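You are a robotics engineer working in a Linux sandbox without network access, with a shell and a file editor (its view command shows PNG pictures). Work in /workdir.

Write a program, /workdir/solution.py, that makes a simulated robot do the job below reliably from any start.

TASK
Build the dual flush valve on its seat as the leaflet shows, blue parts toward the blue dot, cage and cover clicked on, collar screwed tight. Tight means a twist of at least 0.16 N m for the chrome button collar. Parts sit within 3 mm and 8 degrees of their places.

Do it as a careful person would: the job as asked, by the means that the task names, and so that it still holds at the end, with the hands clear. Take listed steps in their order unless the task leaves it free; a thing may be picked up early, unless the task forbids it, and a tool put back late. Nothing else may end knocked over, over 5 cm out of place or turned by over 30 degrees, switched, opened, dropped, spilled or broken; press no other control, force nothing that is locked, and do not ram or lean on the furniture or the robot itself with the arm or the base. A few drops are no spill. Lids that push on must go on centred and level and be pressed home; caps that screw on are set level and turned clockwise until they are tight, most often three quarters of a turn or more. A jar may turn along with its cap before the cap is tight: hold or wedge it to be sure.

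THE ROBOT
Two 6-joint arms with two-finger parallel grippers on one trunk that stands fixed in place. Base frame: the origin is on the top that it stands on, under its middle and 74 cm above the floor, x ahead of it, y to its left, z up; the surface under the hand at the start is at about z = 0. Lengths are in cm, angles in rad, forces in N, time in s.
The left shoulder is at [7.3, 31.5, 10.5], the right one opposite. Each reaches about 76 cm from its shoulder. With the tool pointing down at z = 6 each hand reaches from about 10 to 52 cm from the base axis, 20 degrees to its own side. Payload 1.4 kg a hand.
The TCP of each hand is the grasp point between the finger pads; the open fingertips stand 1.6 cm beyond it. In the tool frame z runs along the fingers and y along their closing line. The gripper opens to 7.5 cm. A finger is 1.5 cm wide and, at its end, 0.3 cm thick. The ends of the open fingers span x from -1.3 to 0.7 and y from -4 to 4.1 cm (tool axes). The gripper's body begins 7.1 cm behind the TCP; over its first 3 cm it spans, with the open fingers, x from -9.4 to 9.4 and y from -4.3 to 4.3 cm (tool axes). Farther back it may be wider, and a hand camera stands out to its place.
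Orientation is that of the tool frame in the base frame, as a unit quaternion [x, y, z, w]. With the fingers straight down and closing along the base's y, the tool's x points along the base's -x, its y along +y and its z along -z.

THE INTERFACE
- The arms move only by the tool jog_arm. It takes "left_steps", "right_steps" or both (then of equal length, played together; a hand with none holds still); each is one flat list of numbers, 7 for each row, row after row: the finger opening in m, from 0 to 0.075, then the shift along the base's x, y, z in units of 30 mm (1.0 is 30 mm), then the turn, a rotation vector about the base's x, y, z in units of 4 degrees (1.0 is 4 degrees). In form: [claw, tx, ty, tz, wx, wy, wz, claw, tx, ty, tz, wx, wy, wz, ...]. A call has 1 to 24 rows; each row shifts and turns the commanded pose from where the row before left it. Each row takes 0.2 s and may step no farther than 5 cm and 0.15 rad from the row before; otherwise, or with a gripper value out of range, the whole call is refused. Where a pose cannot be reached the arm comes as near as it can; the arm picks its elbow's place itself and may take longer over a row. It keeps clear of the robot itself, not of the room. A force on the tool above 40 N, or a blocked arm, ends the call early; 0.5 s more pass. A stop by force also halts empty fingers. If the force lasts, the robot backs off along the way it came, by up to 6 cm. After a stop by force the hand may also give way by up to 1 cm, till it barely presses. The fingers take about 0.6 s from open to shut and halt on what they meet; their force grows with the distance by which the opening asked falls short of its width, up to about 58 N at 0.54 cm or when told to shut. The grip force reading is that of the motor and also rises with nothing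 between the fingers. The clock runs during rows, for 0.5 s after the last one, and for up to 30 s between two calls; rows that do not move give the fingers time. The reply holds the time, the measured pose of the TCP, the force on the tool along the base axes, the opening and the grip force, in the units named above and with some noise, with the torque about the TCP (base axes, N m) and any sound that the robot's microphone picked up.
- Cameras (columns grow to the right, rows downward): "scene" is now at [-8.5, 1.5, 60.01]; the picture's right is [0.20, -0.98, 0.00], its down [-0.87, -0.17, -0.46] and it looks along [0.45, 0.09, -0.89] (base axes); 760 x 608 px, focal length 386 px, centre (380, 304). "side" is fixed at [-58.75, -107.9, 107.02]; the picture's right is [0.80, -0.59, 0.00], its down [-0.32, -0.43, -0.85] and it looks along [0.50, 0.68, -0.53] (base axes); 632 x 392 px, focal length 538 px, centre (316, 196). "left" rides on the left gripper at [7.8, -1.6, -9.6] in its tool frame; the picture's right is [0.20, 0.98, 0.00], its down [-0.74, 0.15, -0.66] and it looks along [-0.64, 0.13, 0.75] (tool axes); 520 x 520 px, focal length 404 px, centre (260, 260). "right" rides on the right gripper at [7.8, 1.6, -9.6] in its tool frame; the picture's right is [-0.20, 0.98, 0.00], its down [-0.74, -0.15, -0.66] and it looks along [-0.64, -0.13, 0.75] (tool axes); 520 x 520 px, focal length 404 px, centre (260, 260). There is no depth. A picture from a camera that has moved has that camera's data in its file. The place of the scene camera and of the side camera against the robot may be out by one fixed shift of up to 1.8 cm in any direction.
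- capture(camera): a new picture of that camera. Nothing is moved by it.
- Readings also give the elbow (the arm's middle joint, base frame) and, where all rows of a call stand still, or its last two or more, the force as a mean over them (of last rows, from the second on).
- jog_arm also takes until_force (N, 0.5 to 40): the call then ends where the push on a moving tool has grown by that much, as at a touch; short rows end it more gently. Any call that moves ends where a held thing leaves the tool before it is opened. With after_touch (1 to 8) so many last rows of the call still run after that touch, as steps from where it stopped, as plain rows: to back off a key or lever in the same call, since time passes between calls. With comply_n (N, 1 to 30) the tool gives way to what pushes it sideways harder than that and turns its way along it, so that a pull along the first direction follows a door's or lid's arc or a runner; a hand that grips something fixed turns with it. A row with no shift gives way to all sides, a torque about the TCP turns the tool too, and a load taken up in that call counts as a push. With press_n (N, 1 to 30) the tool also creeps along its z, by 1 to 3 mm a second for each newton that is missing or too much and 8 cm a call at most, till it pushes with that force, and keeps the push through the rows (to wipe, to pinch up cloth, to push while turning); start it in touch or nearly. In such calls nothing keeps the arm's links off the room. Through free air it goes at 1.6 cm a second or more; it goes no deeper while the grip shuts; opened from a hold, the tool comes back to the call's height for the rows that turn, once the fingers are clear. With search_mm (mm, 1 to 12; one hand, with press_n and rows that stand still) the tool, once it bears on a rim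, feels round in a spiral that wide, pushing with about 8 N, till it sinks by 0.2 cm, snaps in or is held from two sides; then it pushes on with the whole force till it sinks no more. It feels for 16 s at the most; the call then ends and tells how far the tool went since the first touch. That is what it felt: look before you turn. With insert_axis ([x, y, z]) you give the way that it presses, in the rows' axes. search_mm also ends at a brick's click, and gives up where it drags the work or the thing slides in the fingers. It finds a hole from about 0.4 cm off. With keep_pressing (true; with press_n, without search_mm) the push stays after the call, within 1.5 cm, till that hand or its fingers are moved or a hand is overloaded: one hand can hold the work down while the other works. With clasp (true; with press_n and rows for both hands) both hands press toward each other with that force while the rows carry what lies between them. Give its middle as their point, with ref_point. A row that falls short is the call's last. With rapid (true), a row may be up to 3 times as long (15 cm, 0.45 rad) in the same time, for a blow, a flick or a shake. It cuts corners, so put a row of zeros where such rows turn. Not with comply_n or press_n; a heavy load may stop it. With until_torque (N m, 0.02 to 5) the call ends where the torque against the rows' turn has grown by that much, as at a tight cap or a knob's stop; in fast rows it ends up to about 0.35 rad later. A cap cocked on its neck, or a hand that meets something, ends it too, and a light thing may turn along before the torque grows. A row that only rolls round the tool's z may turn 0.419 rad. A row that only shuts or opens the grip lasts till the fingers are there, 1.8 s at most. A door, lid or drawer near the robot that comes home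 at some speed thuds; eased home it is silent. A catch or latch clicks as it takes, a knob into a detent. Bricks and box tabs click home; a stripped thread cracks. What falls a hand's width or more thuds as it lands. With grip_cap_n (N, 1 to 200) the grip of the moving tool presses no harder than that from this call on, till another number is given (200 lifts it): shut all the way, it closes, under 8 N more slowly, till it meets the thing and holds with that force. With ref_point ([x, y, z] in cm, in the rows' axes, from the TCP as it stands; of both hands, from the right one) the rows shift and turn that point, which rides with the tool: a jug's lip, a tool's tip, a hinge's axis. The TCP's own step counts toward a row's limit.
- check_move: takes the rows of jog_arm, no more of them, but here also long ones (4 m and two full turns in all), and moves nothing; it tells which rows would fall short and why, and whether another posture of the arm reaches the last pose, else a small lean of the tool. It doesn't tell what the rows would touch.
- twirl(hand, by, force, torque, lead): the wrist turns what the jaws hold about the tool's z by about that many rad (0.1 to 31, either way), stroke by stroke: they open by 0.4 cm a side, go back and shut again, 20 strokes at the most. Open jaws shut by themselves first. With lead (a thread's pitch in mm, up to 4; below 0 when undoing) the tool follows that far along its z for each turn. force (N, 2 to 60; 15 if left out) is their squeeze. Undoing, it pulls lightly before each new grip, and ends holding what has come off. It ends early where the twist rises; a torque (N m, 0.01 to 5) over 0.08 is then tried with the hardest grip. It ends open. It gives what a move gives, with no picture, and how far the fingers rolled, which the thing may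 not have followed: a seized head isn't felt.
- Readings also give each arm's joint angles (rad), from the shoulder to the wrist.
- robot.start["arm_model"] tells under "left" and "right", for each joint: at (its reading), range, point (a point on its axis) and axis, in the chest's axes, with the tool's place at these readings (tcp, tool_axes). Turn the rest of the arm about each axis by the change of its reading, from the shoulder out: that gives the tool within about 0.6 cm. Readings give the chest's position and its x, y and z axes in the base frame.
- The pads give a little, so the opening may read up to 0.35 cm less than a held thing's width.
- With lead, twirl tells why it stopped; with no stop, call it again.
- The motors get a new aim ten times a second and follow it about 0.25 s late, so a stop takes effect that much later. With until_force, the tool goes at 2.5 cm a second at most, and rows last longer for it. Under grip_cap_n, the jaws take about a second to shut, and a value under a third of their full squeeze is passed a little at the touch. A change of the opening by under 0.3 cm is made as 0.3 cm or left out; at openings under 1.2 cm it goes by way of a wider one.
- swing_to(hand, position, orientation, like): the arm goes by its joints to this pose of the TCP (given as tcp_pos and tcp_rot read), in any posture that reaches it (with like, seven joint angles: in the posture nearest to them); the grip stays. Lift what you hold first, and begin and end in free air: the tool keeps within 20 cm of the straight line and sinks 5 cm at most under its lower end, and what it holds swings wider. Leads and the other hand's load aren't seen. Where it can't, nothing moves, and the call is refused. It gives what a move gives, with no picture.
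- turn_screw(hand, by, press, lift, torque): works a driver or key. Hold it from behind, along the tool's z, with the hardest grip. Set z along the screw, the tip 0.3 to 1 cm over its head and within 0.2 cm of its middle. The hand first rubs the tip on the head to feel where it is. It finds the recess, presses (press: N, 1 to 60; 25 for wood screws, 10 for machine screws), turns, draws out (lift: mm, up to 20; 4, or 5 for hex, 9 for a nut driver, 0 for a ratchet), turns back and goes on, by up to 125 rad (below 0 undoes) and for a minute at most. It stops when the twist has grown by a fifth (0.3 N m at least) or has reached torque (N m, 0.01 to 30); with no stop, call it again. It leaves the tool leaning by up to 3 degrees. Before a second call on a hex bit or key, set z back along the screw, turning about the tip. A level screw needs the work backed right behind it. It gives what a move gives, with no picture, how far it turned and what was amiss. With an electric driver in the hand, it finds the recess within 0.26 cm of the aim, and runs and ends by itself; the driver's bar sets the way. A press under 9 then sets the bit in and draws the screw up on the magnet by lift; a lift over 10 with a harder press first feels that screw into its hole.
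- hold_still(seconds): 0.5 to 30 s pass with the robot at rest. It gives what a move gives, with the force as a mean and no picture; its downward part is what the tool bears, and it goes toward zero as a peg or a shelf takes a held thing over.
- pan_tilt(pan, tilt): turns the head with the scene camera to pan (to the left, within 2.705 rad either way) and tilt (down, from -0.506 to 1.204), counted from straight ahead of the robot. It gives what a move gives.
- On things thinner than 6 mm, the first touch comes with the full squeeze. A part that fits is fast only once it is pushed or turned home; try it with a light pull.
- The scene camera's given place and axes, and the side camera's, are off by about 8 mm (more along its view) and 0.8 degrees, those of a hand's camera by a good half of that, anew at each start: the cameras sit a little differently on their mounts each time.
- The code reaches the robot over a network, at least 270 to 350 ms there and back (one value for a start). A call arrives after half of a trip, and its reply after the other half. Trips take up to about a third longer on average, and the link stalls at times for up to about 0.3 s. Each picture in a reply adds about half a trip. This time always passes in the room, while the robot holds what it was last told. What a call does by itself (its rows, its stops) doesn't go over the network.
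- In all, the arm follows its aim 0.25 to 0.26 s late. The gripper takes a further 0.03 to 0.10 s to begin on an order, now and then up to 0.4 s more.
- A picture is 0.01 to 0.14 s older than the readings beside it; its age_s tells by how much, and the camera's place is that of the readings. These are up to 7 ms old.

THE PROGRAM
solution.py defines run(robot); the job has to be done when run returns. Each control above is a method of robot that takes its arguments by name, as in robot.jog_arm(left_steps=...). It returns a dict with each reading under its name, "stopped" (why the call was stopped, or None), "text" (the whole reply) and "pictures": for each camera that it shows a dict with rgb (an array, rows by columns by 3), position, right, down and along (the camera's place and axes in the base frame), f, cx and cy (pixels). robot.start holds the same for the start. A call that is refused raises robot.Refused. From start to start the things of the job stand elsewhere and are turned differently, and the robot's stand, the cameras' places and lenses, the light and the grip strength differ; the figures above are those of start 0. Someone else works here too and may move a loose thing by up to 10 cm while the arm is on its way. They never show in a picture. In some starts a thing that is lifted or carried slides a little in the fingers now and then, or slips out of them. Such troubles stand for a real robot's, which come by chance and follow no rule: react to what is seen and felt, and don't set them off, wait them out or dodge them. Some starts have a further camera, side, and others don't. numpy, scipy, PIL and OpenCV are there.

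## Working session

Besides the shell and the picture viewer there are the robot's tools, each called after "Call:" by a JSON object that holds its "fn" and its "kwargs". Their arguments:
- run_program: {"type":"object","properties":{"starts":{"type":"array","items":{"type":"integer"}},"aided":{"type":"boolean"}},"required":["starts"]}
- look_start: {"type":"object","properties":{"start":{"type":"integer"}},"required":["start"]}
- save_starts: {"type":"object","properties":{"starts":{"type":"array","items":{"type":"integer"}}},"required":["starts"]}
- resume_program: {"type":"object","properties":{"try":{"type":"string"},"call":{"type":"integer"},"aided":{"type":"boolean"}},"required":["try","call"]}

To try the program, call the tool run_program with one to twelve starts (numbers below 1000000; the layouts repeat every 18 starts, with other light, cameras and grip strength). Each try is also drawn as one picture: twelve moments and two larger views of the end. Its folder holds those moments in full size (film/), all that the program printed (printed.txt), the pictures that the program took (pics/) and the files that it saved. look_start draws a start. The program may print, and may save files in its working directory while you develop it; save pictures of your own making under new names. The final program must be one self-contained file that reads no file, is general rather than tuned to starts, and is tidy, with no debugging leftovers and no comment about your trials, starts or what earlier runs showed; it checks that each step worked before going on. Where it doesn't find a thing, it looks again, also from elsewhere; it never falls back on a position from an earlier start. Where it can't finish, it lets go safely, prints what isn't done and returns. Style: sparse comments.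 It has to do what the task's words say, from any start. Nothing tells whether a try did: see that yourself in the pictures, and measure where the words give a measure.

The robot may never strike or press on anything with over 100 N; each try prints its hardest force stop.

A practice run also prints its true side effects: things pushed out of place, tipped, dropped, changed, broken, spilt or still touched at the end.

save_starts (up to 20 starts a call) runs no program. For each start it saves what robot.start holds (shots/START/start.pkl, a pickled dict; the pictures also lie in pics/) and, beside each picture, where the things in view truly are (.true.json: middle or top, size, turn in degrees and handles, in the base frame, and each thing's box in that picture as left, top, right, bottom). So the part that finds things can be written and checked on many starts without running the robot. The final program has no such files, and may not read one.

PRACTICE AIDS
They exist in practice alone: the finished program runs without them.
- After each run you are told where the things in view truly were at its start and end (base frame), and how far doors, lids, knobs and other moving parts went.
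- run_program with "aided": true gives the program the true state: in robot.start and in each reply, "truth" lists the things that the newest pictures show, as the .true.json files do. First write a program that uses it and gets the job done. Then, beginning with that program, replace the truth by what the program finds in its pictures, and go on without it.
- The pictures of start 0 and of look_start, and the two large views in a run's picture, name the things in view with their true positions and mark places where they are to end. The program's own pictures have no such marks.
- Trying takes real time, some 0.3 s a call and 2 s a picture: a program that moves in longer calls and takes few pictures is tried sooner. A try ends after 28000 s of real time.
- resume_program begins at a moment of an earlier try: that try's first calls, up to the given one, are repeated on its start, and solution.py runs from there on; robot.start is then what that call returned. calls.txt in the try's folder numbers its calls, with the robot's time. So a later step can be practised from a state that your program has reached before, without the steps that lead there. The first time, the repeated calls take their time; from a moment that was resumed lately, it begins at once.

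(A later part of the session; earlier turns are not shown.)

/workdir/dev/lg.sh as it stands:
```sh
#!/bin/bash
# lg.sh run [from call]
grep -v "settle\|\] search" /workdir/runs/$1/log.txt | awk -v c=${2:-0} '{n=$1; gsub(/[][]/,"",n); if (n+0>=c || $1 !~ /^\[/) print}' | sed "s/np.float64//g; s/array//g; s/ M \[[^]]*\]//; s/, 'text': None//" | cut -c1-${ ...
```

```bash
cd /workdir && dev/lg.sh 050_start59 195 200 | head -24; python3 dev/t40.py 050_start59 221
```

```text
[196] placed cage own 0.65/269 0.67/257 base 0.78/107 0.66/233
[196]   result cage [0.1 -0.0 0.5mm -0.1 -0.1 -0.3deg]
[196]   result cage [0.1 -0.0 0.5mm -0.1 -0.1 -0.3deg]
[196] ===== blue float 471s
[196] plan blue float left cost 0.1+0.7 tilt 15 tcp z 4.01 at [40.13  3.37 -0.  ]  []
[198] inspect blue float score 0.64 edges 0.69 125 moved [1.7 2.8 2.1mm -0.3 -0.5 -0.0deg] z 0.21
[201]   reach {'crept': ([-0.,  0.,  0.])} [0.0 -0.3 0.6mm -0.1 -0.2 -0.1deg] F [-1.1  1.5 -0.1] w 5.77
[202]   gripped {}  F [-0.66  0.7   0.24] w 0.0
[204] TROUBLE the jaws did not close on the blue float
[212] plan blue float right cost 0.3+0.7 tilt 25 tcp z 3.97 at [39.53 11.61 -0.  ]  []
[215] inspect blue float score 0.63 edges 0.61 126 moved [0.2 0.7 1.6mm 0.4 -0.4 0.0deg] z 0.16
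[218]   reach {'crept': ([ 0.,  0., -0.])} [-1.2 0.7 1.2mm -0.1 0.2 0.1deg] F [-2.  -2.4 -0.8] w 5.83
[219]   gripped {}  F [-1.73 -2.32 -0.32] w 3.44
[222] held blue float own 0.46/134 base 0.50/70 grip [0.0 -0.0 -0.0mm 0.0 -0.0 -0.0deg] local [-0.5 1.5 -0.7mm 0.1 0.2 0.3deg]
[222]   hover blue float [2.1 -1.9 15.3mm 2.8 -2.7 0.0deg]
[222] TROUBLE the right arm cannot reach that far
[229]   sink {'rows': 9, 'gone': 1.27} [2.3 -0.6 -12.7mm -0.1 -0.4 -0.0deg] F [-0.37 -0.2   3.46] w 3.29
[229]   set down {} [1.1 0.5 1.8mm 0.2 -0.0 0.2deg] F [-0.37 -0.2   3.46] w 3.29
[239] plan blue float right cost 0.3+0.7 tilt 25 tcp z 3.97 at [ 38.11 -39.07   0.  ]  []
[242] inspect blue float score 0.67 edges 0.68 122 moved [-0.2 -2.4 2.8mm -1.0 0.2 -0.0deg] z 0.28
[245]   reach {'crept': ([ 0.,  0., -0.])} [-0.1 0.8 -0.1mm 0.0 0.1 -0.1deg] F [-0.4 -1.4  0.5] w 5.8
[246]   gripped {}  F [-0.57  0.09  0.36] w 3.29
[251] SLIP blue float 0.21 -> 0.44 [3.9 -0.1 9.6mm -0.0 -0.9 0.0deg]
[251] held blue float own 0.48/120 base 0.54/74 grip [0.0 0.0 -0.0mm -0.0 -0.0 0.0deg] local [-0.5 0.6 0.8mm 0.1 0.2 0.3deg]
(221, 'sight_held') right []
seat [28.02  6.89  0.  ] leaflet [57.23  7.67  0.01] worker q [ 1.08  0.69  0.62  1.38  1.49 -0.2 ]
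[0.   0.11 0.18 0.42 0.58]
other [-1.74 -0.    1.2   1.39  1.57  0.01] [-1.75  0.    1.2   1.4   1.57  0.  ]
33 gap>4.5 0 gap>3 0 line 33 both 0 0
51 gap>4.5 4 gap>3 7 line 51 both 4 7
   12 [-0.26 -0.61  2.37  1.24  0.62 -1.39] 4.6 11.9 [ 0.46 -0.89 -0.02] True
   36 [ 1.56 -0.79  2.26  1.27  2.27  0.99] 4.8 10.6 [ 0.94 -0.29 -0.2 ] False
   37 [ 1.86 -0.81  2.43  1.33  2.52  1.34] 7.4 11.4 [ 0.95 -0.3  -0.02] False
   46 [ 1.65 -0.49  2.31  1.2   2.53  1.42] 5.3 11.3 [ 1.   -0.05 -0.02] False
42 gap>4.5 1 gap>3 6 line 42 both 1 6
   39 [ 1.59 -0.53  2.11  1.37  2.52  1.33] 4.7 10.1 [ 0.96 -0.08 -0.25] False
59 gap>4.5 3 gap>3 8 line 59 both 3 8
   18 [-0.28 -0.63  2.33  1.36  0.79 -1.46] 4.8 11.7 [ 0.48 -0.88 -0.07] True
   39 [ 1.62 -0.8   2.4   1.19  2.29  1.06] 5.3 11.2 [ 0.96 -0.28 -0.07] False
   48 [ 1.67 -0.44  2.24  1.28  2.35  1.49] 6.3 11.1 [ 1.   -0.03 -0.07] False
```

Call:
{"fn": "run_program", "kwargs": {"starts": [74,75,76,77,78,79,80,81,82,83,84,85]}}

```text
start 74: the program ran to its end; ended at 1539 s after 611 calls; force stops 0; side effects: none; picture: runs/053_start74/film.png
truly, at the start (base frame, cm): red valve washer middle [21.7, -11.9, 0.5], turned -60.0 degrees; grey lift tube middle [40.4, 26.6, 3.9], turned 131.0 degrees; blue float middle [34.4, 18.3, 2.1], turned -161.0 degrees; green float middle [47.6, -25.3, 1.3], turned -23.0 degrees; blue push rod middle [27.3, -24.6, 2.5], turned -90.0 degrees; blue dotted button middle [25.2, 11.6, 1.1], turned 111.0 degrees; green dotted button middle [47.7, -9.5, 1.1], turned -178.0 degrees; valve cage middle [20.4, -43.2, 3.1], turned 108.0 degrees; grey valve cover middle [44.8, 13.5, 1.2], turned 109.0 degrees; chrome button collar middle [36.2, -19.9, 1.7], turned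 6.0 degrees; valve leaflet middle [61.8, -4.5, 13.3], turned -91.0 degrees
truly, at the end (base frame, cm): red valve washer middle [33.3, -3.2, 2.9], turned -56.0 degrees; grey lift tube middle [33.3, -3.2, 6.7], turned 91.0 degrees; blue float middle [33.2, 1.8, 7.5], turned 135.0 degrees; green float middle [33.4, -8.2, 6.7], turned 54.0 degrees; blue push rod middle [33.3, -2.2, 14.0], turned -56.0 degrees; blue dotted button middle [33.3, -2.2, 15.8], turned 90.0 degrees; green dotted button middle [33.2, -4.3, 15.8], turned -91.0 degrees; valve cage middle [33.3, -3.2, 7.6], turned -90.0 degrees; grey valve cover middle [33.3, -3.2, 12.4], turned 90.0 degrees; chrome button collar middle [33.3, -3.2, 13.8], turned 37.0 degrees
Trying again: the green button cannot be lined up
The valve is built.

start 75: the program ran to its end; ended at 1282 s after 497 calls; force stops 0; side effects: none; picture: runs/053_start75/film.png
truly, at the start (base frame, cm): red valve washer middle [13.4, 19.7, 0.5], turned -130.0 degrees; grey lift tube middle [25.7, 31.4, 3.9], turned 112.0 degrees; blue float middle [20.4, 1.0, 2.1], turned -127.0 degrees; green float middle [47.5, -8.8, 1.3], turned -42.0 degrees; blue push rod middle [27.3, -29.6, 2.5], turned -90.0 degrees; blue dotted button middle [24.8, 9.3, 1.1], turned 151.0 degrees; green push rod middle [27.3, -33.8, 2.5], turned -90.0 degrees; green dotted button middle [20.8, -15.8, 1.1], turned -101.0 degrees; valve cage middle [42.5, -26.6, 3.1], turned -13.0 degrees; grey valve cover middle [41.0, 22.2, 1.2], turned -38.0 degrees; chrome button collar middle [50.4, -42.7, 1.7], turned -139.0 degrees; valve leaflet middle [63.0, -6.9, 13.3], turned -90.0 degrees
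truly, at the end (base frame, cm): red valve washer middle [33.3, -8.2, 2.9], turned -173.0 degrees; grey lift tube middle [33.3, -8.2, 6.7], turned 37.0 degrees; blue float middle [33.3, -3.2, 7.5], turned -113.0 degrees; green float middle [33.3, -13.2, 6.7], turned 10.0 degrees; blue dotted button middle [33.3, -7.1, 15.8], turned 91.0 degrees; green dotted button middle [33.5, -9.1, 15.8], turned -88.0 degrees; valve cage middle [33.3, -8.2, 7.6], turned -90.0 degrees; grey valve cover middle [33.3, -8.2, 12.4], turned -90.0 degrees; chrome button collar middle [33.3, -8.2, 13.8], turned -91.0 degrees
The valve is built.

start 76: the program ran to its end; ended at 1340 s after 528 calls; force stops 0; side effects: none; picture: runs/053_start76/film.png
truly, at the start (base frame, cm): red valve washer middle [39.4, 15.2, 0.5], turned 16.0 degrees; grey lift tube middle [29.4, 29.9, 3.9], turned -75.0 degrees; blue float middle [36.9, 40.2, 2.1], turned 165.0 degrees; green float middle [37.9, -1.2, 1.3], turned -19.0 degrees; blue dotted button middle [12.0, 20.7, 1.1], turned 13.0 degrees; green dotted button middle [14.7, -9.5, 1.1], turned 165.0 degrees; valve cage middle [33.3, -11.9, 3.1], turned -107.0 degrees; grey valve cover middle [9.9, 11.2, 1.2], turned -170.0 degrees; chrome button collar middle [28.6, -31.1, 1.7], turned 123.0 degrees; valve leaflet middle [56.7, -2.0, 13.3], turned -87.0 degrees
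truly, at the end (base frame, cm): red valve washer middle [28.3, 6.8, 2.9], turned 59.0 degrees; grey lift tube middle [28.2, 6.8, 6.7], turned -120.0 degrees; blue float middle [28.3, 11.7, 7.5], turned 55.0 degrees; green float middle [28.3, 1.8, 6.7], turned -95.0 degrees; blue dotted button middle [28.4, 7.9, 15.8], turned 84.0 degrees; green dotted button middle [28.3, 5.8, 15.8], turned -95.0 degrees; valve cage middle [28.3, 6.8, 7.6], turned -90.0 degrees; grey valve cover middle [28.3, 6.8, 12.4], turned -90.0 degrees; chrome button collar middle [28.3, 6.8, 13.8], turned -157.0 degrees
The valve is built.

start 77: the program ran to its end; ended at 1511 s after 584 calls; force stops 0; side effects: none; picture: runs/053_start77/film.png
truly, at the start (base frame, cm): red valve washer middle [29.5, -8.3, 0.5], turned -32.0 degrees; grey lift tube middle [13.0, 3.7, 3.9], turned 140.0 degrees; blue float middle [40.3, 3.4, 2.1], turned 32.0 degrees; green float middle [4.9, 15.2, 1.3], turned 127.0 degrees; blue dotted button middle [42.7, 19.6, 1.1], turned 2.0 degrees; green dotted button middle [37.2, -2.9, 1.1], turned 23.0 degrees; valve cage middle [34.4, -25.9, 3.1], turned 137.0 degrees; grey valve cover middle [29.2, 44.0, 1.2], turned -106.0 degrees; chrome button collar middle [9.1, -14.8, 1.7], turned 143.0 degrees; valve leaflet middle [57.0, 7.7, 13.3], turned -84.0 degrees
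truly, at the end (base frame, cm): red valve washer middle [28.3, 6.8, 2.9], turned -12.0 degrees; grey lift tube middle [28.2, 6.8, 6.7], turned 170.0 degrees; blue float middle [28.3, 11.8, 7.5], turned -2.0 degrees; green float middle [28.3, 1.7, 6.7], turned 121.0 degrees; blue dotted button middle [28.3, 7.9, 15.8], turned 93.0 degrees; green dotted button middle [28.3, 5.8, 15.8], turned -90.0 degrees; valve cage middle [28.3, 6.8, 7.6], turned -90.0 degrees; grey valve cover middle [28.3, 6.8, 12.4], turned 90.0 degrees; chrome button collar middle [28.3, 6.8, 13.8], turned -173.0 degrees
Trying again: the cage is not where it was seen
The valve is built.

start 78: the program ran to its end; ended at 1396 s after 544 calls; force stops 0; side effects: none; picture: runs/053_start78/film.png
truly, at the start (base frame, cm): red valve washer middle [29.0, 48.7, 0.5], turned 17.0 degrees; grey lift tube middle [16.5, 39.5, 3.9], turned 96.0 degrees; blue float middle [16.4, 18.9, 2.1], turned -40.0 degrees; green float middle [15.0, 13.1, 1.3], turned 179.0 degrees; blue dotted button middle [27.1, 42.1, 1.1], turned -93.0 degrees; green dotted button middle [10.8, 2.0, 1.1], turned 45.0 degrees; valve cage middle [15.8, -9.4, 3.1], turned 9.0 degrees; grey valve cover middle [48.0, 48.5, 1.2], turned -54.0 degrees; chrome button collar middle [41.8, -0.8, 1.7], turned 97.0 degrees
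truly, at the end (base frame, cm): red valve washer middle [33.3, 21.8, 2.9], turned -42.0 degrees; grey lift tube middle [33.2, 21.8, 6.7], turned -6.0 degrees; blue float middle [33.3, 26.8, 7.5], turned 10.0 degrees; green float middle [33.3, 16.8, 6.7], turned 150.0 degrees; blue dotted button middle [33.3, 22.9, 15.8], turned 88.0 degrees; green dotted button middle [33.3, 20.8, 15.8], turned -91.0 degrees; valve cage middle [33.3, 21.8, 7.6], turned -90.0 degrees; grey valve cover middle [33.3, 21.8, 12.4], turned -90.0 degrees; chrome button collar middle [33.3, 21.8, 13.8], turned 112.0 degrees; grey nozzle strip middle [24.8, -85.9, 0.8], turned -90.0 degrees
The valve is built.

start 79: the program ran to its end; ended at 899 s after 332 calls; force stops 0; side effects: none; picture: runs/053_start79/film.png
truly, at the start (base frame, cm): red valve washer middle [24.5, 34.1, 0.5], turned 163.0 degrees; grey lift tube middle [34.7, -13.6, 3.9], turned 76.0 degrees; blue float middle [25.7, 25.2, 2.1], turned -71.0 degrees; green float middle [26.3, 15.7, 1.3], turned 54.0 degrees; blue push rod middle [27.3, -19.6, 2.5], turned -90.0 degrees; blue dotted button middle [14.6, 5.7, 1.1], turned -5.0 degrees; green push rod middle [27.3, -23.8, 2.5], turned -90.0 degrees; green dotted button middle [17.0, -15.7, 1.1], turned 88.0 degrees; valve cage middle [14.9, -5.0, 3.1], turned -78.0 degrees; grey valve cover middle [47.1, 30.4, 1.2], turned 129.0 degrees; chrome button collar middle [48.5, -31.5, 1.7], turned -122.0 degrees; valve leaflet middle [59.7, -0.4, 13.3], turned -95.0 degrees
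truly, at the end (base frame, cm): red valve washer middle [33.3, 1.8, 2.9], turned 100.0 degrees; grey lift tube middle [33.3, 1.8, 6.7], turned 90.0 degrees; blue float middle [11.9, 25.8, 5.1], turned -25.0 degrees; green float middle [20.2, 20.1, 4.3], turned 115.0 degrees; blue push rod middle [27.3, -19.6, 2.5], turned -90.0 degrees; blue dotted button middle [14.6, 5.7, 1.1], turned -5.0 degrees; green push rod middle [27.3, -23.8, 2.5], turned -90.0 degrees; green dotted button middle [17.0, -15.7, 1.1], turned 88.0 degrees; valve cage middle [16.0, 22.9, 5.2], turned -34.0 degrees; grey valve cover middle [47.1, 30.4, 1.2], turned 129.0 degrees; chrome button collar middle [48.5, -31.5, 1.7], turned -122.0 degrees
Trying again: the green float is not to be seen in the fingers
While freeing the left hand: the left arm stopped short (out of reach)
Trying again: the blue float is not where it was seen
Trying again: no grasp brings the blue float to its place
Trying again: no grasp brings the blue float to its place
Trying again: no grasp brings the blue float to its place
Trying again: no grasp brings the blue float to its place
Trying again: no grasp brings the blue float to its place
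Trying again: no grasp brings the blue float to its place
Stopped: gave up on the green float. Not fitted: blue float, green float, cover, blue push rod, green push rod, collar, blue button, green button.

start 80: the program ran to its end; ended at 1646 s after 652 calls; force stops 0; side effects: none; picture: runs/053_start80/film.png
truly, at the start (base frame, cm): red valve washer middle [20.6, 13.1, 0.5], turned -35.0 degrees; grey lift tube middle [39.8, 38.2, 3.9], turned -156.0 degrees; blue float middle [13.0, 49.7, 2.1], turned 101.0 degrees; green float middle [22.6, 3.4, 1.3], turned -87.0 degrees; blue push rod middle [27.3, -9.6, 2.5], turned -90.0 degrees; blue dotted button middle [37.8, 46.9, 1.1], turned -41.0 degrees; green push rod middle [27.3, -13.8, 2.5], turned -90.0 degrees; green dotted button middle [52.3, -16.3, 1.1], turned 88.0 degrees; valve cage middle [34.3, -10.7, 3.1], turned -104.0 degrees; grey valve cover middle [21.1, 32.2, 1.2], turned 14.0 degrees; chrome button collar middle [36.8, -25.2, 1.7], turned 139.0 degrees; valve leaflet middle [54.7, 10.2, 13.3], turned -85.0 degrees
truly, at the end (base frame, cm): red valve washer middle [33.3, 11.8, 2.9], turned -17.0 degrees; grey lift tube middle [33.2, 11.8, 6.7], turned 159.0 degrees; blue float middle [33.3, 16.8, 7.5], turned -50.0 degrees; green float middle [33.3, 6.7, 6.7], turned -101.0 degrees; blue dotted button middle [33.3, 12.9, 15.8], turned 87.0 degrees; green push rod middle [33.2, 10.8, 14.0], turned -59.0 degrees; green dotted button middle [33.1, 10.8, 15.8], turned -95.0 degrees; valve cage middle [33.3, 11.8, 7.6], turned -90.0 degrees; grey valve cover middle [33.3, 11.8, 12.4], turned -90.0 degrees; chrome button collar middle [33.3, 11.8, 13.8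], turned -169.0 degrees
Trying again: the green button cannot be lined up
The valve is built.

start 81: the program ran to its end; ended at 1405 s after 557 calls; force stops 0; side effects: none; picture: runs/053_start81/film.png
truly, at the start (base frame, cm): red valve washer middle [16.5, 1.4, 0.5], turned -171.0 degrees; grey lift tube middle [21.6, 9.3, 3.9], turned -5.0 degrees; blue float middle [11.0, 17.1, 2.1], turned -142.0 degrees; green float middle [20.2, -37.9, 1.3], turned -73.0 degrees; blue dotted button middle [41.7, 15.5, 1.1], turned 85.0 degrees; green push rod middle [27.3, -33.8, 2.5], turned -90.0 degrees; green dotted button middle [48.5, -17.0, 1.1], turned 171.0 degrees; valve cage middle [43.3, -31.4, 3.1], turned 3.0 degrees; grey valve cover middle [43.7, 22.0, 1.2], turned 175.0 degrees; chrome button collar middle [16.3, -13.2, 1.7], turned 44.0 degrees; valve leaflet middle [63.2, -5.0, 13.3], turned -86.0 degrees
truly, at the end (base frame, cm): red valve washer middle [33.3, -8.2, 2.9], turned -162.0 degrees; grey lift tube middle [33.4, -8.2, 6.7], turned -19.0 degrees; blue float middle [33.3, -3.2, 7.5], turned 174.0 degrees; green float middle [33.3, -13.1, 6.7], turned 73.0 degrees; blue dotted button middle [33.3, -7.1, 15.8], turned 90.0 degrees; green dotted button middle [33.3, -9.2, 15.8], turned -91.0 degrees; valve cage middle [33.3, -8.2, 7.6], turned -90.0 degrees; grey valve cover middle [33.3, -8.2, 12.4], turned 90.0 degrees; chrome button collar middle [33.3, -8.2, 13.8], turned 63.0 degrees
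The valve is built.

start 82: the program ran to its end; ended at 1631 s after 641 calls; force stops 0; side effects: none; picture: runs/053_start82/film.png
truly, at the start (base frame, cm): red valve washer middle [25.2, 13.3, 0.5], turned 123.0 degrees; grey lift tube middle [14.2, 15.2, 3.9], turned 76.0 degrees; blue float middle [21.3, 23.2, 2.1], turned -125.0 degrees; green float middle [30.2, -32.0, 1.3], turned -85.0 degrees; blue push rod middle [27.3, -19.6, 2.5], turned -90.0 degrees; blue dotted button middle [43.8, 16.3, 1.1], turned -6.0 degrees; green push rod middle [27.3, -23.8, 2.5], turned -90.0 degrees; green dotted button middle [38.1, -20.4, 1.1], turned -8.0 degrees; valve cage middle [13.7, -4.0, 3.1], turned -136.0 degrees; grey valve cover middle [38.7, 35.2, 1.2], turned 153.0 degrees; chrome button collar middle [30.0, -12.3, 1.7], turned -173.0 degrees; valve leaflet middle [59.1, -5.3, 13.3], turned -93.0 degrees
truly, at the end (base frame, cm): red valve washer middle [33.3, 1.8, 2.9], turned 116.0 degrees; grey lift tube middle [33.3, 1.7, 6.7], turned 73.0 degrees; blue float middle [33.3, 6.8, 7.5], turned 158.0 degrees; green float middle [33.3, -3.2, 6.7], turned 5.0 degrees; blue push rod middle [33.3, 2.8, 14.0], turned -78.0 degrees; blue dotted button middle [33.3, 2.8, 15.8], turned 90.0 degrees; green push rod middle [33.3, 0.8, 14.0], turned -78.0 degrees; green dotted button middle [33.3, 0.7, 15.8], turned -94.0 degrees; valve cage middle [33.3, 1.8, 7.6], turned -90.0 degrees; grey valve cover middle [33.3, 1.8, 12.4], turned 90.0 degrees; chrome button collar middle [33.3, 1.8, 13.8], turned -172.0 degrees
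Trying again: the jaws did not close on the washer
Trying again: the green button sits badly in the fingers
The valve is built.

start 83: the program ran to its end; ended at 1631 s after 661 calls; force stops 0; side effects: none; picture: runs/053_start83/film.png
truly, at the start (base frame, cm): red valve washer middle [17.1, -21.6, 0.5], turned 47.0 degrees; grey lift tube middle [39.5, -2.9, 3.9], turned -136.0 degrees; blue float middle [41.7, 5.8, 2.1], turned 84.0 degrees; green float middle [36.7, -61.5, 1.3], turned -98.0 degrees; blue push rod middle [27.3, -49.6, 2.5], turned -90.0 degrees; blue dotted button middle [22.8, -11.5, 1.1], turned 138.0 degrees; green push rod middle [27.3, -53.8, 2.5], turned -90.0 degrees; green dotted button middle [43.0, -55.6, 1.1], turned 78.0 degrees; valve cage middle [13.0, -47.5, 3.1], turned -44.0 degrees; grey valve cover middle [12.5, -3.4, 1.2], turned 61.0 degrees; chrome button collar middle [37.1, -42.0, 1.7], turned -17.0 degrees
truly, at the end (base frame, cm): red valve washer middle [33.3, -28.2, 2.9], turned 44.0 degrees; grey lift tube middle [33.3, -28.2, 6.7], turned 179.0 degrees; blue float middle [33.3, -23.2, 7.5], turned 114.0 degrees; green float middle [33.3, -33.2, 6.7], turned -128.0 degrees; blue dotted button middle [33.3, -27.2, 15.8], turned 88.0 degrees; green dotted button middle [33.3, -29.3, 15.8], turned -88.0 degrees; valve cage middle [33.3, -28.2, 7.6], turned -90.0 degrees; grey valve cover middle [33.3, -28.2, 12.4], turned -90.0 degrees; chrome button collar middle [33.3, -28.2, 13.8], turned 5.0 degrees
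Trying again: the cage was not found
The valve is built.

start 84: the program ran to its end; ended at 1585 s after 654 calls; force stops 0; side effects: none; picture: runs/053_start84/film.png
truly, at the start (base frame, cm): red valve washer middle [43.3, 23.5, 0.5], turned 72.0 degrees; grey lift tube middle [32.9, 22.4, 3.9], turned 112.0 degrees; blue float middle [45.5, 9.0, 2.1], turned -3.0 degrees; green float middle [27.7, -7.8, 1.3], turned 147.0 degrees; blue dotted button middle [19.3, 5.0, 1.1], turned 83.0 degrees; green push rod middle [27.3, -23.8, 2.5], turned -90.0 degrees; green dotted button middle [15.9, -15.1, 1.1], turned -106.0 degrees; valve cage middle [39.8, -19.8, 3.1], turned 142.0 degrees; grey valve cover middle [38.9, 34.7, 1.2], turned 127.0 degrees; chrome button collar middle [20.0, -3.6, 1.7], turned 56.0 degrees; valve leaflet middle [62.5, 7.1, 13.3], turned -96.0 degrees
truly, at the end (base frame, cm): red valve washer middle [33.3, 1.7, 2.9], turned 30.0 degrees; grey lift tube middle [33.3, 1.7, 6.7], turned 74.0 degrees; blue float middle [33.3, 6.8, 7.5], turned -48.0 degrees; green float middle [33.3, -3.3, 6.7], turned 164.0 degrees; blue dotted button middle [33.3, 2.9, 15.8], turned 88.0 degrees; green dotted button middle [33.3, 0.8, 15.8], turned -91.0 degrees; valve cage middle [33.3, 1.8, 7.6], turned -90.0 degrees; grey valve cover middle [33.3, 1.8, 12.4], turned 90.0 degrees; chrome button collar middle [33.3, 1.8, 13.8], turned 58.0 degrees
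Trying again: the green button does not go into its place
The valve is built.

start 85: the program ran to its end; ended at 1336 s after 524 calls; force stops 0; side effects: none; picture: runs/053_start85/film.png
truly, at the start (base frame, cm): red valve washer middle [22.0, 2.4, 0.5], turned 131.0 degrees; grey lift tube middle [20.3, 10.1, 3.9], turned 5.0 degrees; blue float middle [47.7, 33.9, 2.1], turned 142.0 degrees; green float middle [45.9, -21.3, 1.3], turned 31.0 degrees; blue push rod middle [27.3, -19.6, 2.5], turned -90.0 degrees; blue dotted button middle [41.8, 19.7, 1.1], turned 168.0 degrees; green dotted button middle [57.5, -20.6, 1.1], turned 61.0 degrees; valve cage middle [13.9, -16.6, 3.1], turned 24.0 degrees; grey valve cover middle [30.0, 26.5, 1.2], turned 42.0 degrees; chrome button collar middle [35.5, -30.7, 1.7], turned 11.0 degrees; valve leaflet middle [58.8, 6.3, 13.3], turned -85.0 degrees
truly, at the end (base frame, cm): red valve washer middle [33.3, 1.8, 2.9], turned 142.0 degrees; grey lift tube middle [33.3, 1.8, 6.7], turned 19.0 degrees; blue float middle [33.3, 6.8, 7.5], turned 55.0 degrees; green float middle [33.3, -3.2, 6.7], turned 109.0 degrees; blue push rod middle [33.3, 2.8, 14.0], turned -77.0 degrees; blue dotted button middle [33.2, 2.8, 15.8], turned 92.0 degrees; green dotted button middle [33.3, 0.8, 15.8], turned -89.0 degrees; valve cage middle [33.3, 1.8, 7.6], turned -90.0 degrees; grey valve cover middle [33.3, 1.8, 12.4], turned 90.0 degrees; chrome button collar middle [33.3, 1.8, 13.8], turned 59.0 degrees
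The valve is built.
```

```bash
cd /workdir && dev/lg.sh 053_start79 $(grep "===== cage" runs/053_start79/log.txt | head -1 | tr -d '[]' | cut -d' ' -f1) 200 | sed -n 1,75p; sed -n 101,227p src/g_arm.py; sed -n 1,50p src/g_arm.py
```

```text
[96] placed lift tube own 0.63/173 0.52/98 base 0.62/65 0.61/23
[96]   result lift tube [0.5 -0.1 0.7mm -0.0 0.3 -0.0deg]
[96] ===== cage 271s
[96] plan cage right cost 3.4+6.9 tilt -55 tcp z 8.75 at [20.61 -4.22  3.57]  [(([ 42., -44.]), (1.0))]
[98] inspect cage score 0.59 edges 0.70 465 moved [-2.0 -0.3 -0.5mm -0.1 0.4 -0.5deg] z 3.52
[101]   reach {'crept': ([-0.,  0.,  0.])} [-0.2 0.0 0.1mm -0.1 -0.2 -0.4deg] F [-1.7  0.5  1.8] w 7.33
[102]   gripped {}  F [-0.47 -0.4   0.62] w 5.38
[109]   sink {'rows': 9, 'gone': 0.74} [1.3 -0.7 -7.4mm -0.2 -1.0 0.0deg] F [-0.22  0.2   1.81] w 5.38
[109]   set down {} [0.9 0.7 5.7mm -0.2 0.1 -0.5deg] F [-0.22  0.2   1.81] w 5.38
[112] plan cage right cost 0.4+0.5 tilt 25 tcp z 8.47 at [ 42.1  -44.31   0.  ]  []
[115] inspect cage score 0.59 edges 0.81 338 moved [0.4 0.5 4.2mm -1.4 -0.5 -0.1deg] z 0.42
[118]   reach {'crept': ([-0.,  0., -0.])} [0.5 0.3 -0.0mm -0.1 -0.0 -0.3deg] F [0.4 0.6 0.8] w 7.26
[119]   gripped {}  F [0.46 0.77 1.28] w 5.52
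[125] held cage own 0.68/379 0.57/240 base 0.87/29 0.65/329 grip [-0.1 -0.1 0.4mm -0.1 0.0 -0.1deg] local [1.2 -0.8 0.5mm 0.5 -0.2 0.1deg]
[125]   hover cage [0.4 0.6 12.6mm -0.5 0.8 -0.4deg]
[128] held cage own 0.68/375 0.60/273 base 0.82/56 0.63/331 grip [-0.4 -0.1 0.5mm -0.2 0.1 0.0deg] local [0.8 -0.4 0.8mm 0.5 -0.2 0.1deg]
[128]   hover cage [-0.0 -1.4 -4.4mm -0.3 1.0 0.2deg]
[129]   sink {'rows': 22, 'gone': 6.89} [-1.6 0.6 -68.9mm -0.1 -0.2 -0.2deg] F [3.32 2.91 1.53] w 5.52
[131] held cage own 0.66/350 0.73/241 base 0.67/111 0.61/280 grip [-0.1 -0.0 0.1mm -0.0 -0.1 -0.1deg] local [0.9 -0.3 0.2mm 0.4 -0.2 -0.0deg]
[131]   hover cage [-0.5 -1.7 2.2mm -0.3 0.9 0.0deg]
[136] held cage own 0.66/349 0.71/239 base 0.73/108 0.61/272 grip [-0.1 -0.0 0.1mm -0.0 -0.0 -0.1deg] local [0.8 -0.3 0.5mm 0.5 -0.2 -0.0deg]
[136]   hover cage [-0.1 -0.3 0.0mm -0.1 0.2 0.1deg]
[137]   sink {'rows': 6, 'gone': 1.1} [-0.6 0.2 -11.0mm 0.4 -0.4 0.0deg] F [2.39 2.01 1.76] w 5.52
[138]   sink {'rows': 2, 'gone': 1.12} [-0.6 0.2 -11.2mm 0.5 -0.6 -0.0deg] F [1.6  1.06 3.44] w 5.52
[138]   sunk {'height': 0.13, 'release': 0.0, 'askew': 0.0}  F [1.6  1.06 3.44] w 5.52
[139]   pressed {'force': 8} [0.0 -1.4 -1.5mm -0.3 0.1 -0.0deg] F [0.5  0.39 6.99] w 5.52
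[140]   pressed {'force': 14} [-0.6 -2.9 -2.8mm -0.7 0.3 0.0deg] F [ 0.48  0.91 13.16] w 5.52
[141]   pressed {'force': 20} [-1.2 -4.2 -3.7mm -1.0 0.4 -0.1deg] F [ 1.33  1.64 18.22] w 5.52
[142]   pressed {'force': 26} [-2.4 -5.6 -6.4mm -1.6 0.7 -0.0deg] F [ 0.76  0.95 20.9 ] w 5.52
[143]    REPLY None ['heard: snap']
[143]   pressed {'force': 32} [-2.6 -5.4 -11.7mm -2.1 1.1 0.1deg] F [ 2.02  2.25 25.69] w 5.52
[148] placed cage own 0.68/243 0.74/258 base 0.73/68 0.61/248
[148]   result cage [-0.4 -0.3 0.4mm 0.3 -0.4 0.1deg]
[148]   result cage [-0.4 -0.3 0.4mm 0.3 -0.4 0.1deg]
[148] ===== blue float 371s
[148] plan blue float left cost 0.2+0.7 tilt 20 tcp z 3.99 at [26.34 25.04  0.  ]  []
[150] inspect blue float score 0.69 edges 0.69 124 moved [-2.0 2.9 1.4mm 0.5 -0.0 -0.0deg] z 0.14
[153]   reach {'crept': ([ 0., -0., -0.])} [-0.4 0.9 -1.3mm 0.3 0.2 0.2deg] F [-0.6  0.   1.2] w 5.81
[154]   gripped {}  F [-0.29 -0.43  0.5 ] w 3.38
[162] held blue float own 0.51/114 0.46/49 base 0.64/237 0.74/304 grip [0.0 -0.0 -0.0mm 0.0 -0.0 -0.0deg] local [1.6 1.3 -0.3mm -0.2 0.3 -0.0deg]
[162]   hover blue float [0.9 -3.0 14.5mm 0.2 -0.4 -0.0deg]
[166] held blue float own 0.54/113 0.48/48 base 0.62/223 0.74/301 grip [0.0 -0.0 -0.0mm 0.0 0.0 -0.0deg] local [1.6 1.2 0.2mm -0.3 0.1 0.1deg]
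[166]   hover blue float [-0.5 0.3 -1.9mm -0.0 0.4 0.0deg]
[167]   sink {'rows': 24, 'gone': 7.05} [-0.2 0.1 -70.5mm -0.2 -0.4 0.1deg] F [ 3.04 -1.7   1.83] w 3.38
[167]   sunk {'height': 0.9, 'release': 0.75, 'askew': 0.0}  F [ 3.04 -1.7   1.83] w 3.38
[172] placed blue float own 0.49/113 0.64/30 base 0.73/223 0.75/297
[172]   result blue float [-0.3 0.2 0.2mm -0.2 0.1 -0.0deg]
[172] ===== green float 412s
[172] plan green float left cost 0.2+0.8 tilt 20 tcp z 2.39 at [26.89 15.54 -0.  ]  []
[174] inspect green float score 0.73 edges 0.85 98 moved [-0.1 2.8 0.6mm 0.2 -0.0 0.0deg] z 0.06
[177]   reach {'crept': ([-0.,  0., -0.])} [0.2 -0.6 0.6mm 0.1 -0.0 0.1deg] F [-0.3  0.4  1.4] w 5.17
[178]   gripped {}  F [-0.19  0.12  0.74] w 2.93
[186] held green float own 0.73/97 0.57/35 base 0.80/103 0.73/223 grip [-0.3 0.1 0.4mm 0.0 0.0 -0.0deg] local [1.5 1.5 1.2mm -0.9 0.1 -0.3deg]
[186]   hover green float [0.1 -2.8 16.1mm 0.8 -0.2 0.0deg]
[192] held green float own 0.73/96 0.56/35 base 0.79/103 0.73/218 grip [0.1 -0.0 -0.1mm 0.0 -0.0 -0.0deg] local [1.3 1.0 0.2mm -0.7 -0.1 -0.2deg]
[192]   hover green float [0.2 -0.1 2.1mm -0.3 0.3 -0.0deg]
[193]   sink {'rows': 24, 'gone': 7.33} [-1.0 -1.1 -73.3mm 0.1 0.2 -0.0deg] F [ 3.13 -3.    1.71] w 2.93
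[194]   sink {'rows': 5, 'gone': 7.59} [-0.6 -1.3 -75.9mm 0.0 -0.2 0.0deg] F [ 2.49 -2.58  3.59] w 2.93
[195]   sink {'rows': 4, 'gone': 0.15} [1.7 -2.2 -1.5mm -7.4 -6.0 -3.7deg] F [ 1.57 -3.    5.9 ] w 2.75
[197] VIEW [0.28, 0.56] [-1.9 -2.3 1.1mm -0.2 -0.2 -0.4deg]
[197] held green float own 0.66/30 base 0.55/118 0.64/101 grip [-0.2 -0.3 -0.1mm 0.2 0.9 -0.1deg] local [2.5 2.7 -1.6mm 0.2 0.2 0.4deg]
[197]   sunk {'height': 0.8, 'release': 0.0, 'askew': 0.23}  F [ 1.57 -3.    5.9 ] w 2.75
[198]    REPLY None ['heard: pop']
[201] VIEW [0.1, 0.08, 0.1, 0.1] [-1.8 3.1 2.1mm -0.2 0.0 -0.4deg]
[201] VIEW [0.38, 0.08, 0.38, 0.14] [-0.9 -0.7 0.4mm 0.1 0.3 0.2deg]
[201] SLIP green float 0.04 -> 0.10 [-0.7 -0.6 4.0mm -0.4 2.7 0.1deg]
[201] TROUBLE the green float is not to be seen in the fingers
[204] SLIP green float -0.00 -> -0.00 [0.4 0.1 0.8mm 0.0 -1.1 -0.0deg]
[207]   sink {'rows': 9, 'gone': -0.06} [0.3 0.1 0.6mm -0.1 0.0 -0.0deg] F [-1.33  1.03  5.11] w 2.74
[207]   set down {} [-2.5 21.9 25.4mm -0.6 -3.3 -2.6deg] F [-1.33  1.03  5.11] w 2.74
[209]    REPLY None ["left hand out of reach, approached as far as the arm can: row 1 (row 1: the arm would meet the robot's body; short by 2.0 cm and 0.052 rad)"]
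[209] TROUBLE the left arm stopped short (out of reach)
[224] VIEW [0.35, 0.13, 0.35, 0.13] [-0.2 1.8 2.3mm -0.0 0.2 0.1deg]
[224] placed blue float own 0.00/86 base 0.09/337 0.05/225
[237] VIEW [0.39, 0.06, 0.39, 0.06] [0.4 1.4 0.7mm -0.3 0.2 0.1deg]

    def jog(self, steps, **modes):
        rows = [np.r_[self.opening / 100, d[:3] / 3, d[3:] / (4 * DEG)] for d in steps]
        reply = self.robot.jog_arm(**{self.name + "_steps": np.concatenate(rows).tolist()}, grip_cap_n=self.squeeze, **modes)
        self.read(reply)
        stopped = reply["stopped"] or ("out of reach" if "out of reach" in reply["text"] else "")
        if self.held and self.opening == 0 and ("left the tool" in stopped or self.width < max(self.span - 0.7, 0.25)):
            self.held.lose((self.T @ self.grip @ shift(*self.held.shape.middle))[:3, 3], fell=True)
            stopped, self.held = f"the {self.held.name} slipped out", None
        if stopped and not ("search_mm" in modes and self.held):
            self.aim, self.target = self.reading, self.q
            raise (OutOfReach if stopped == "out of reach" else Trouble)(f"the {self.name} arm stopped short ({stopped})")

    def play(self, poses):
        """Commands the poses, one to a row."""
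        steps, at = [], self.aim
        for T in poses:
            d = gap(at, T)
            n = int(max(norm(d[:3]) / 4.8, norm(d[3:]) / 0.145)) + 1
            steps, at = steps + [d / n] * n, T
        for k in range(0, len(steps), 24):
            self.jog(steps[k:k + 24])
        self.aim = at

    def follow(self, path, free=False, force=0.0):
        """Runs through joint angles, each joint led by its friction; in free air the lag that is left is learnt."""
        path = np.asarray(path)
        lead = PLAY * np.clip(np.diff(np.vstack([self.target, path]), axis=0) / 3e-4, -1, 1)
        commands = self.motors(path) + lead + windup(self.side, path, force)
        self.play(forward(self.side, np.vstack([commands, commands[-1]])))
        self.target = path[-1]
        if free and not self.touches():
            miss, travel = self.q - path[-1], path[-1] - path[max(len(path) - 5, 0)]
            share = 1.0 if np.abs(miss).max() > 0.03 else 0.45 * (travel * lead[-1] > 0.009 * PLAY)
            self.aim = forward(self.side, commands[-1] + share * miss)

    def swing(self, corners):
        """Moves through free air, straight in joint angles from corner to corner."""
        path = []
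        for a, b in zip([self.target] + list(corners), corners):
            T = forward(self.side, np.linspace(a, b, 9))
            moves = np.array([gap(A, B) for A, B in zip(T, T[1:])])
            length, turn = np.linalg.norm(moves.reshape(-1, 2, 3), axis=2).sum(0)
            t = np.linspace(0, 1, int(max(length / 3, turn / 0.1, np.abs(b - a).max() / 0.1)) + 3)[1:, None]
            path += list(a + (b - a) * (t - 0.6 * np.sin(2 * PI * t) / (2 * PI)))
        self.follow(path, free=True)

    def slide(self, T, pace=1.0, free=False):
        """Moves the tool straight to T, by pace at each row."""
        d = gap(self.aimed, T)
        n = int(max(norm(d[:3]), 20 * norm(d[3:])) / pace) + 1
        path = inverse(self.side, np.array([nudge(self.aimed, d * t) for t in np.linspace(0, 1, n + 1)[1:]]))
        if margin(path).min() < min(0.04, margin(self.target)):
            raise Trouble(f"the {self.name} arm cannot reach that far")
        self.follow(path, free)

    def run_in(self, T, approach):
        """Runs up to T from the offset approach, so that every joint arrives in motion and its lag is learnt."""
        q = inverse(self.side, T)
        if margin(q) < 0.04:
            raise Trouble(f"the {self.name} arm cannot reach that far")
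        run_up = q - inverse(self.side, pose(p=approach) @ T)
        run_up = np.where(run_up < -1e-6, -1, 1) * np.maximum(np.abs(run_up), 0.012)
        self.follow(np.clip(q - np.outer((1, 1, 1 / 2, 1 / 6, 0), run_up), LOW + 0.02, HIGH - 0.02), free=True)

    def rise(self, height):
        """Goes straight up, or as nearly so as the joints allow."""
        heights = np.linspace(0, height, int(height / 0.6) + 2)[1:]
        with suppress(OutOfReach):
            self.follow([nearest(self.side, shift(z=z) @ self.aimed) for z in heights])

    def reach(self, T):
        """Runs the open fingers in to T along their own direction; on if they end too shallow, again if too deep."""
        early = 0.0
        for _ in range(4):
            self.slide(T @ shift(z=-3.2), 1.2, free=True)
            self.run_in(T @ shift(z=-2.4), -0.8 * T[:3, 2])
            self.slide(T @ shift(z=-early), 0.4)
            for _ in range(3):
                short = gap(self.T, T)[:3]
                if 0.14 < short @ T[:3, 2] < 1.5 and not self.touches():
                    self.slide(pose(p=0.8 * short) @ self.aimed, 0.3)
            miss = gap(T, self.T)[:3] @ T[:3, :3]
            note("reach", arm=self, miss=gap(T, self.T), crept=gap(T, self.aimed)[:3].round(2))
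            if norm(miss / (0.3, 0.4, 0.16)) < 1 or self.touches():
                break
            early = max(early + miss[2], 0) + 0.1
        if norm(miss) > 0.6:
            self.slide(self.aimed @ shift(z=-3), free=True)
            raise Trouble(f"the {self.name} hand was held up on its way in")

    def settle(self, T, within, approach):
        """Brings the held part to T precisely; backs off if it meets something."""
        for attempt in range(12):
            self.run_in(T @ inv(self.grip), approach)
            note("settle", arm=self, q=((self.q - self.target) * 1e3).round(1), miss=gap(T, self.T @ self.grip))
            if self.touches():
                return self.rise(1.5)
            if self.held.misses_by(self.T @ self.grip, T) < within * (0.85 + 0.04 * attempt):
                break

    def sink(self, depth, down=-UP, force=3, **modes):
        """Lets the tool creep down by depth, or till it bears on something with force; gives how far it went."""
        start, gone = self.reading, 0.0
        while gone < depth - 0.2:
            rows = int(np.clip((depth - gone) / 0.31 + 0.9, 2, 24))
            self.jog(np.zeros((rows, 6)), press_n=force, insert_axis=list(down), **modes)
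            before, gone = gone, gap(start, self.reading)[:3] @ down
            note("sink", arm=self, rows=rows, gone=round(float(gone), 2), miss=gap(start, self.reading))
            if modes or gone - before < 0.2 * (rows - 1.3):
                break
        self.target = self.q
        wound = forward(self.side, self.target + windup(self.side, self.target, np.clip(self.force[2] - 1.3, 0, 8)))
        self.aim = pose(p=gap(start, self.reading)[:3] + UP * gap(self.aimed, wound)[2]) @ self.aim
        return gone

    def press(self, force):
        """Pushes straight down about this hard where the tool stands; 0 ends the push."""
        start = inverse(self.side, self.aim)
        wound = windup(self.side, self.target, force)
        end = self.motors(self.target) + wound + PLAY * np.clip(wound / PLAY, -1, 1)
        path = np.linspace(start, end, int(np.abs(end - start).max() / 0.02) + 2)[1:]
        self.play(forward(self.side, np.vstack([path, end, end])))

    def jaws(self, opening, squeeze=200):
        self.opening, self.squeeze = float(np.clip(opening, 0, 7.5)), squeeze
        self.play([self.aim] * 2)
# ---------------------------------------------------------------- moving an arm

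# The joints' friction, as half their dead band in rad, and their stiffness in N m / rad.
PLAY = np.array([6.5, 11, 10, 9, 8, 6]) / 1e3
STIFFNESS = np.array([80, 90, 85, 9, 10, 10])
GEARING = np.array([1, 1, 1.009, 1, 1, 1])


class Trouble(Exception):
    """A step did not go as planned; it may be tried again after a new look."""


class OutOfReach(Trouble):
    """The arm went as far as its joints let it."""


MISHAPS = (Trouble, ArithmeticError, LookupError, ValueError)


class Listener:
    """The robot, with a count of the catches that it has heard snap shut and not pop open again."""

    def __init__(self, robot):
        self.robot, self.start, self.clicks = robot, robot.start, 0

    def __getattr__(self, name):
        def call(**arguments):
            try:
                reply = getattr(self.robot, name)(**arguments)
            except self.robot.Refused as refusal:
                raise Trouble(f"the robot refused {name} ({refusal})") from None
            heard = "".join(reply["text"].split("heard:")[1:])
            self.clicks += heard.count("snap") - heard.count("pop")
            return reply
        return call


def windup(side, q, force):
    """How far the soft joints must be commanded past q for the tool to push down with force."""
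    T, points, axes = chain(side, q)
    lever = T[..., None, :3, 3] - points
    return -force * np.cross(axes, lever)[..., 2] / 100 / STIFFNESS


def may_press(side, q, force):
    """Whether the command for such a push stays near enough to the tool for the robot not to call the arm blocked."""
    wound = q + windup(side, q, force)
    return (np.linalg.norm((forward(side, wound) - forward(side, q))[..., :3, 3], axis=-1) < 14.3) & (margin(wound) > 0.06)
```

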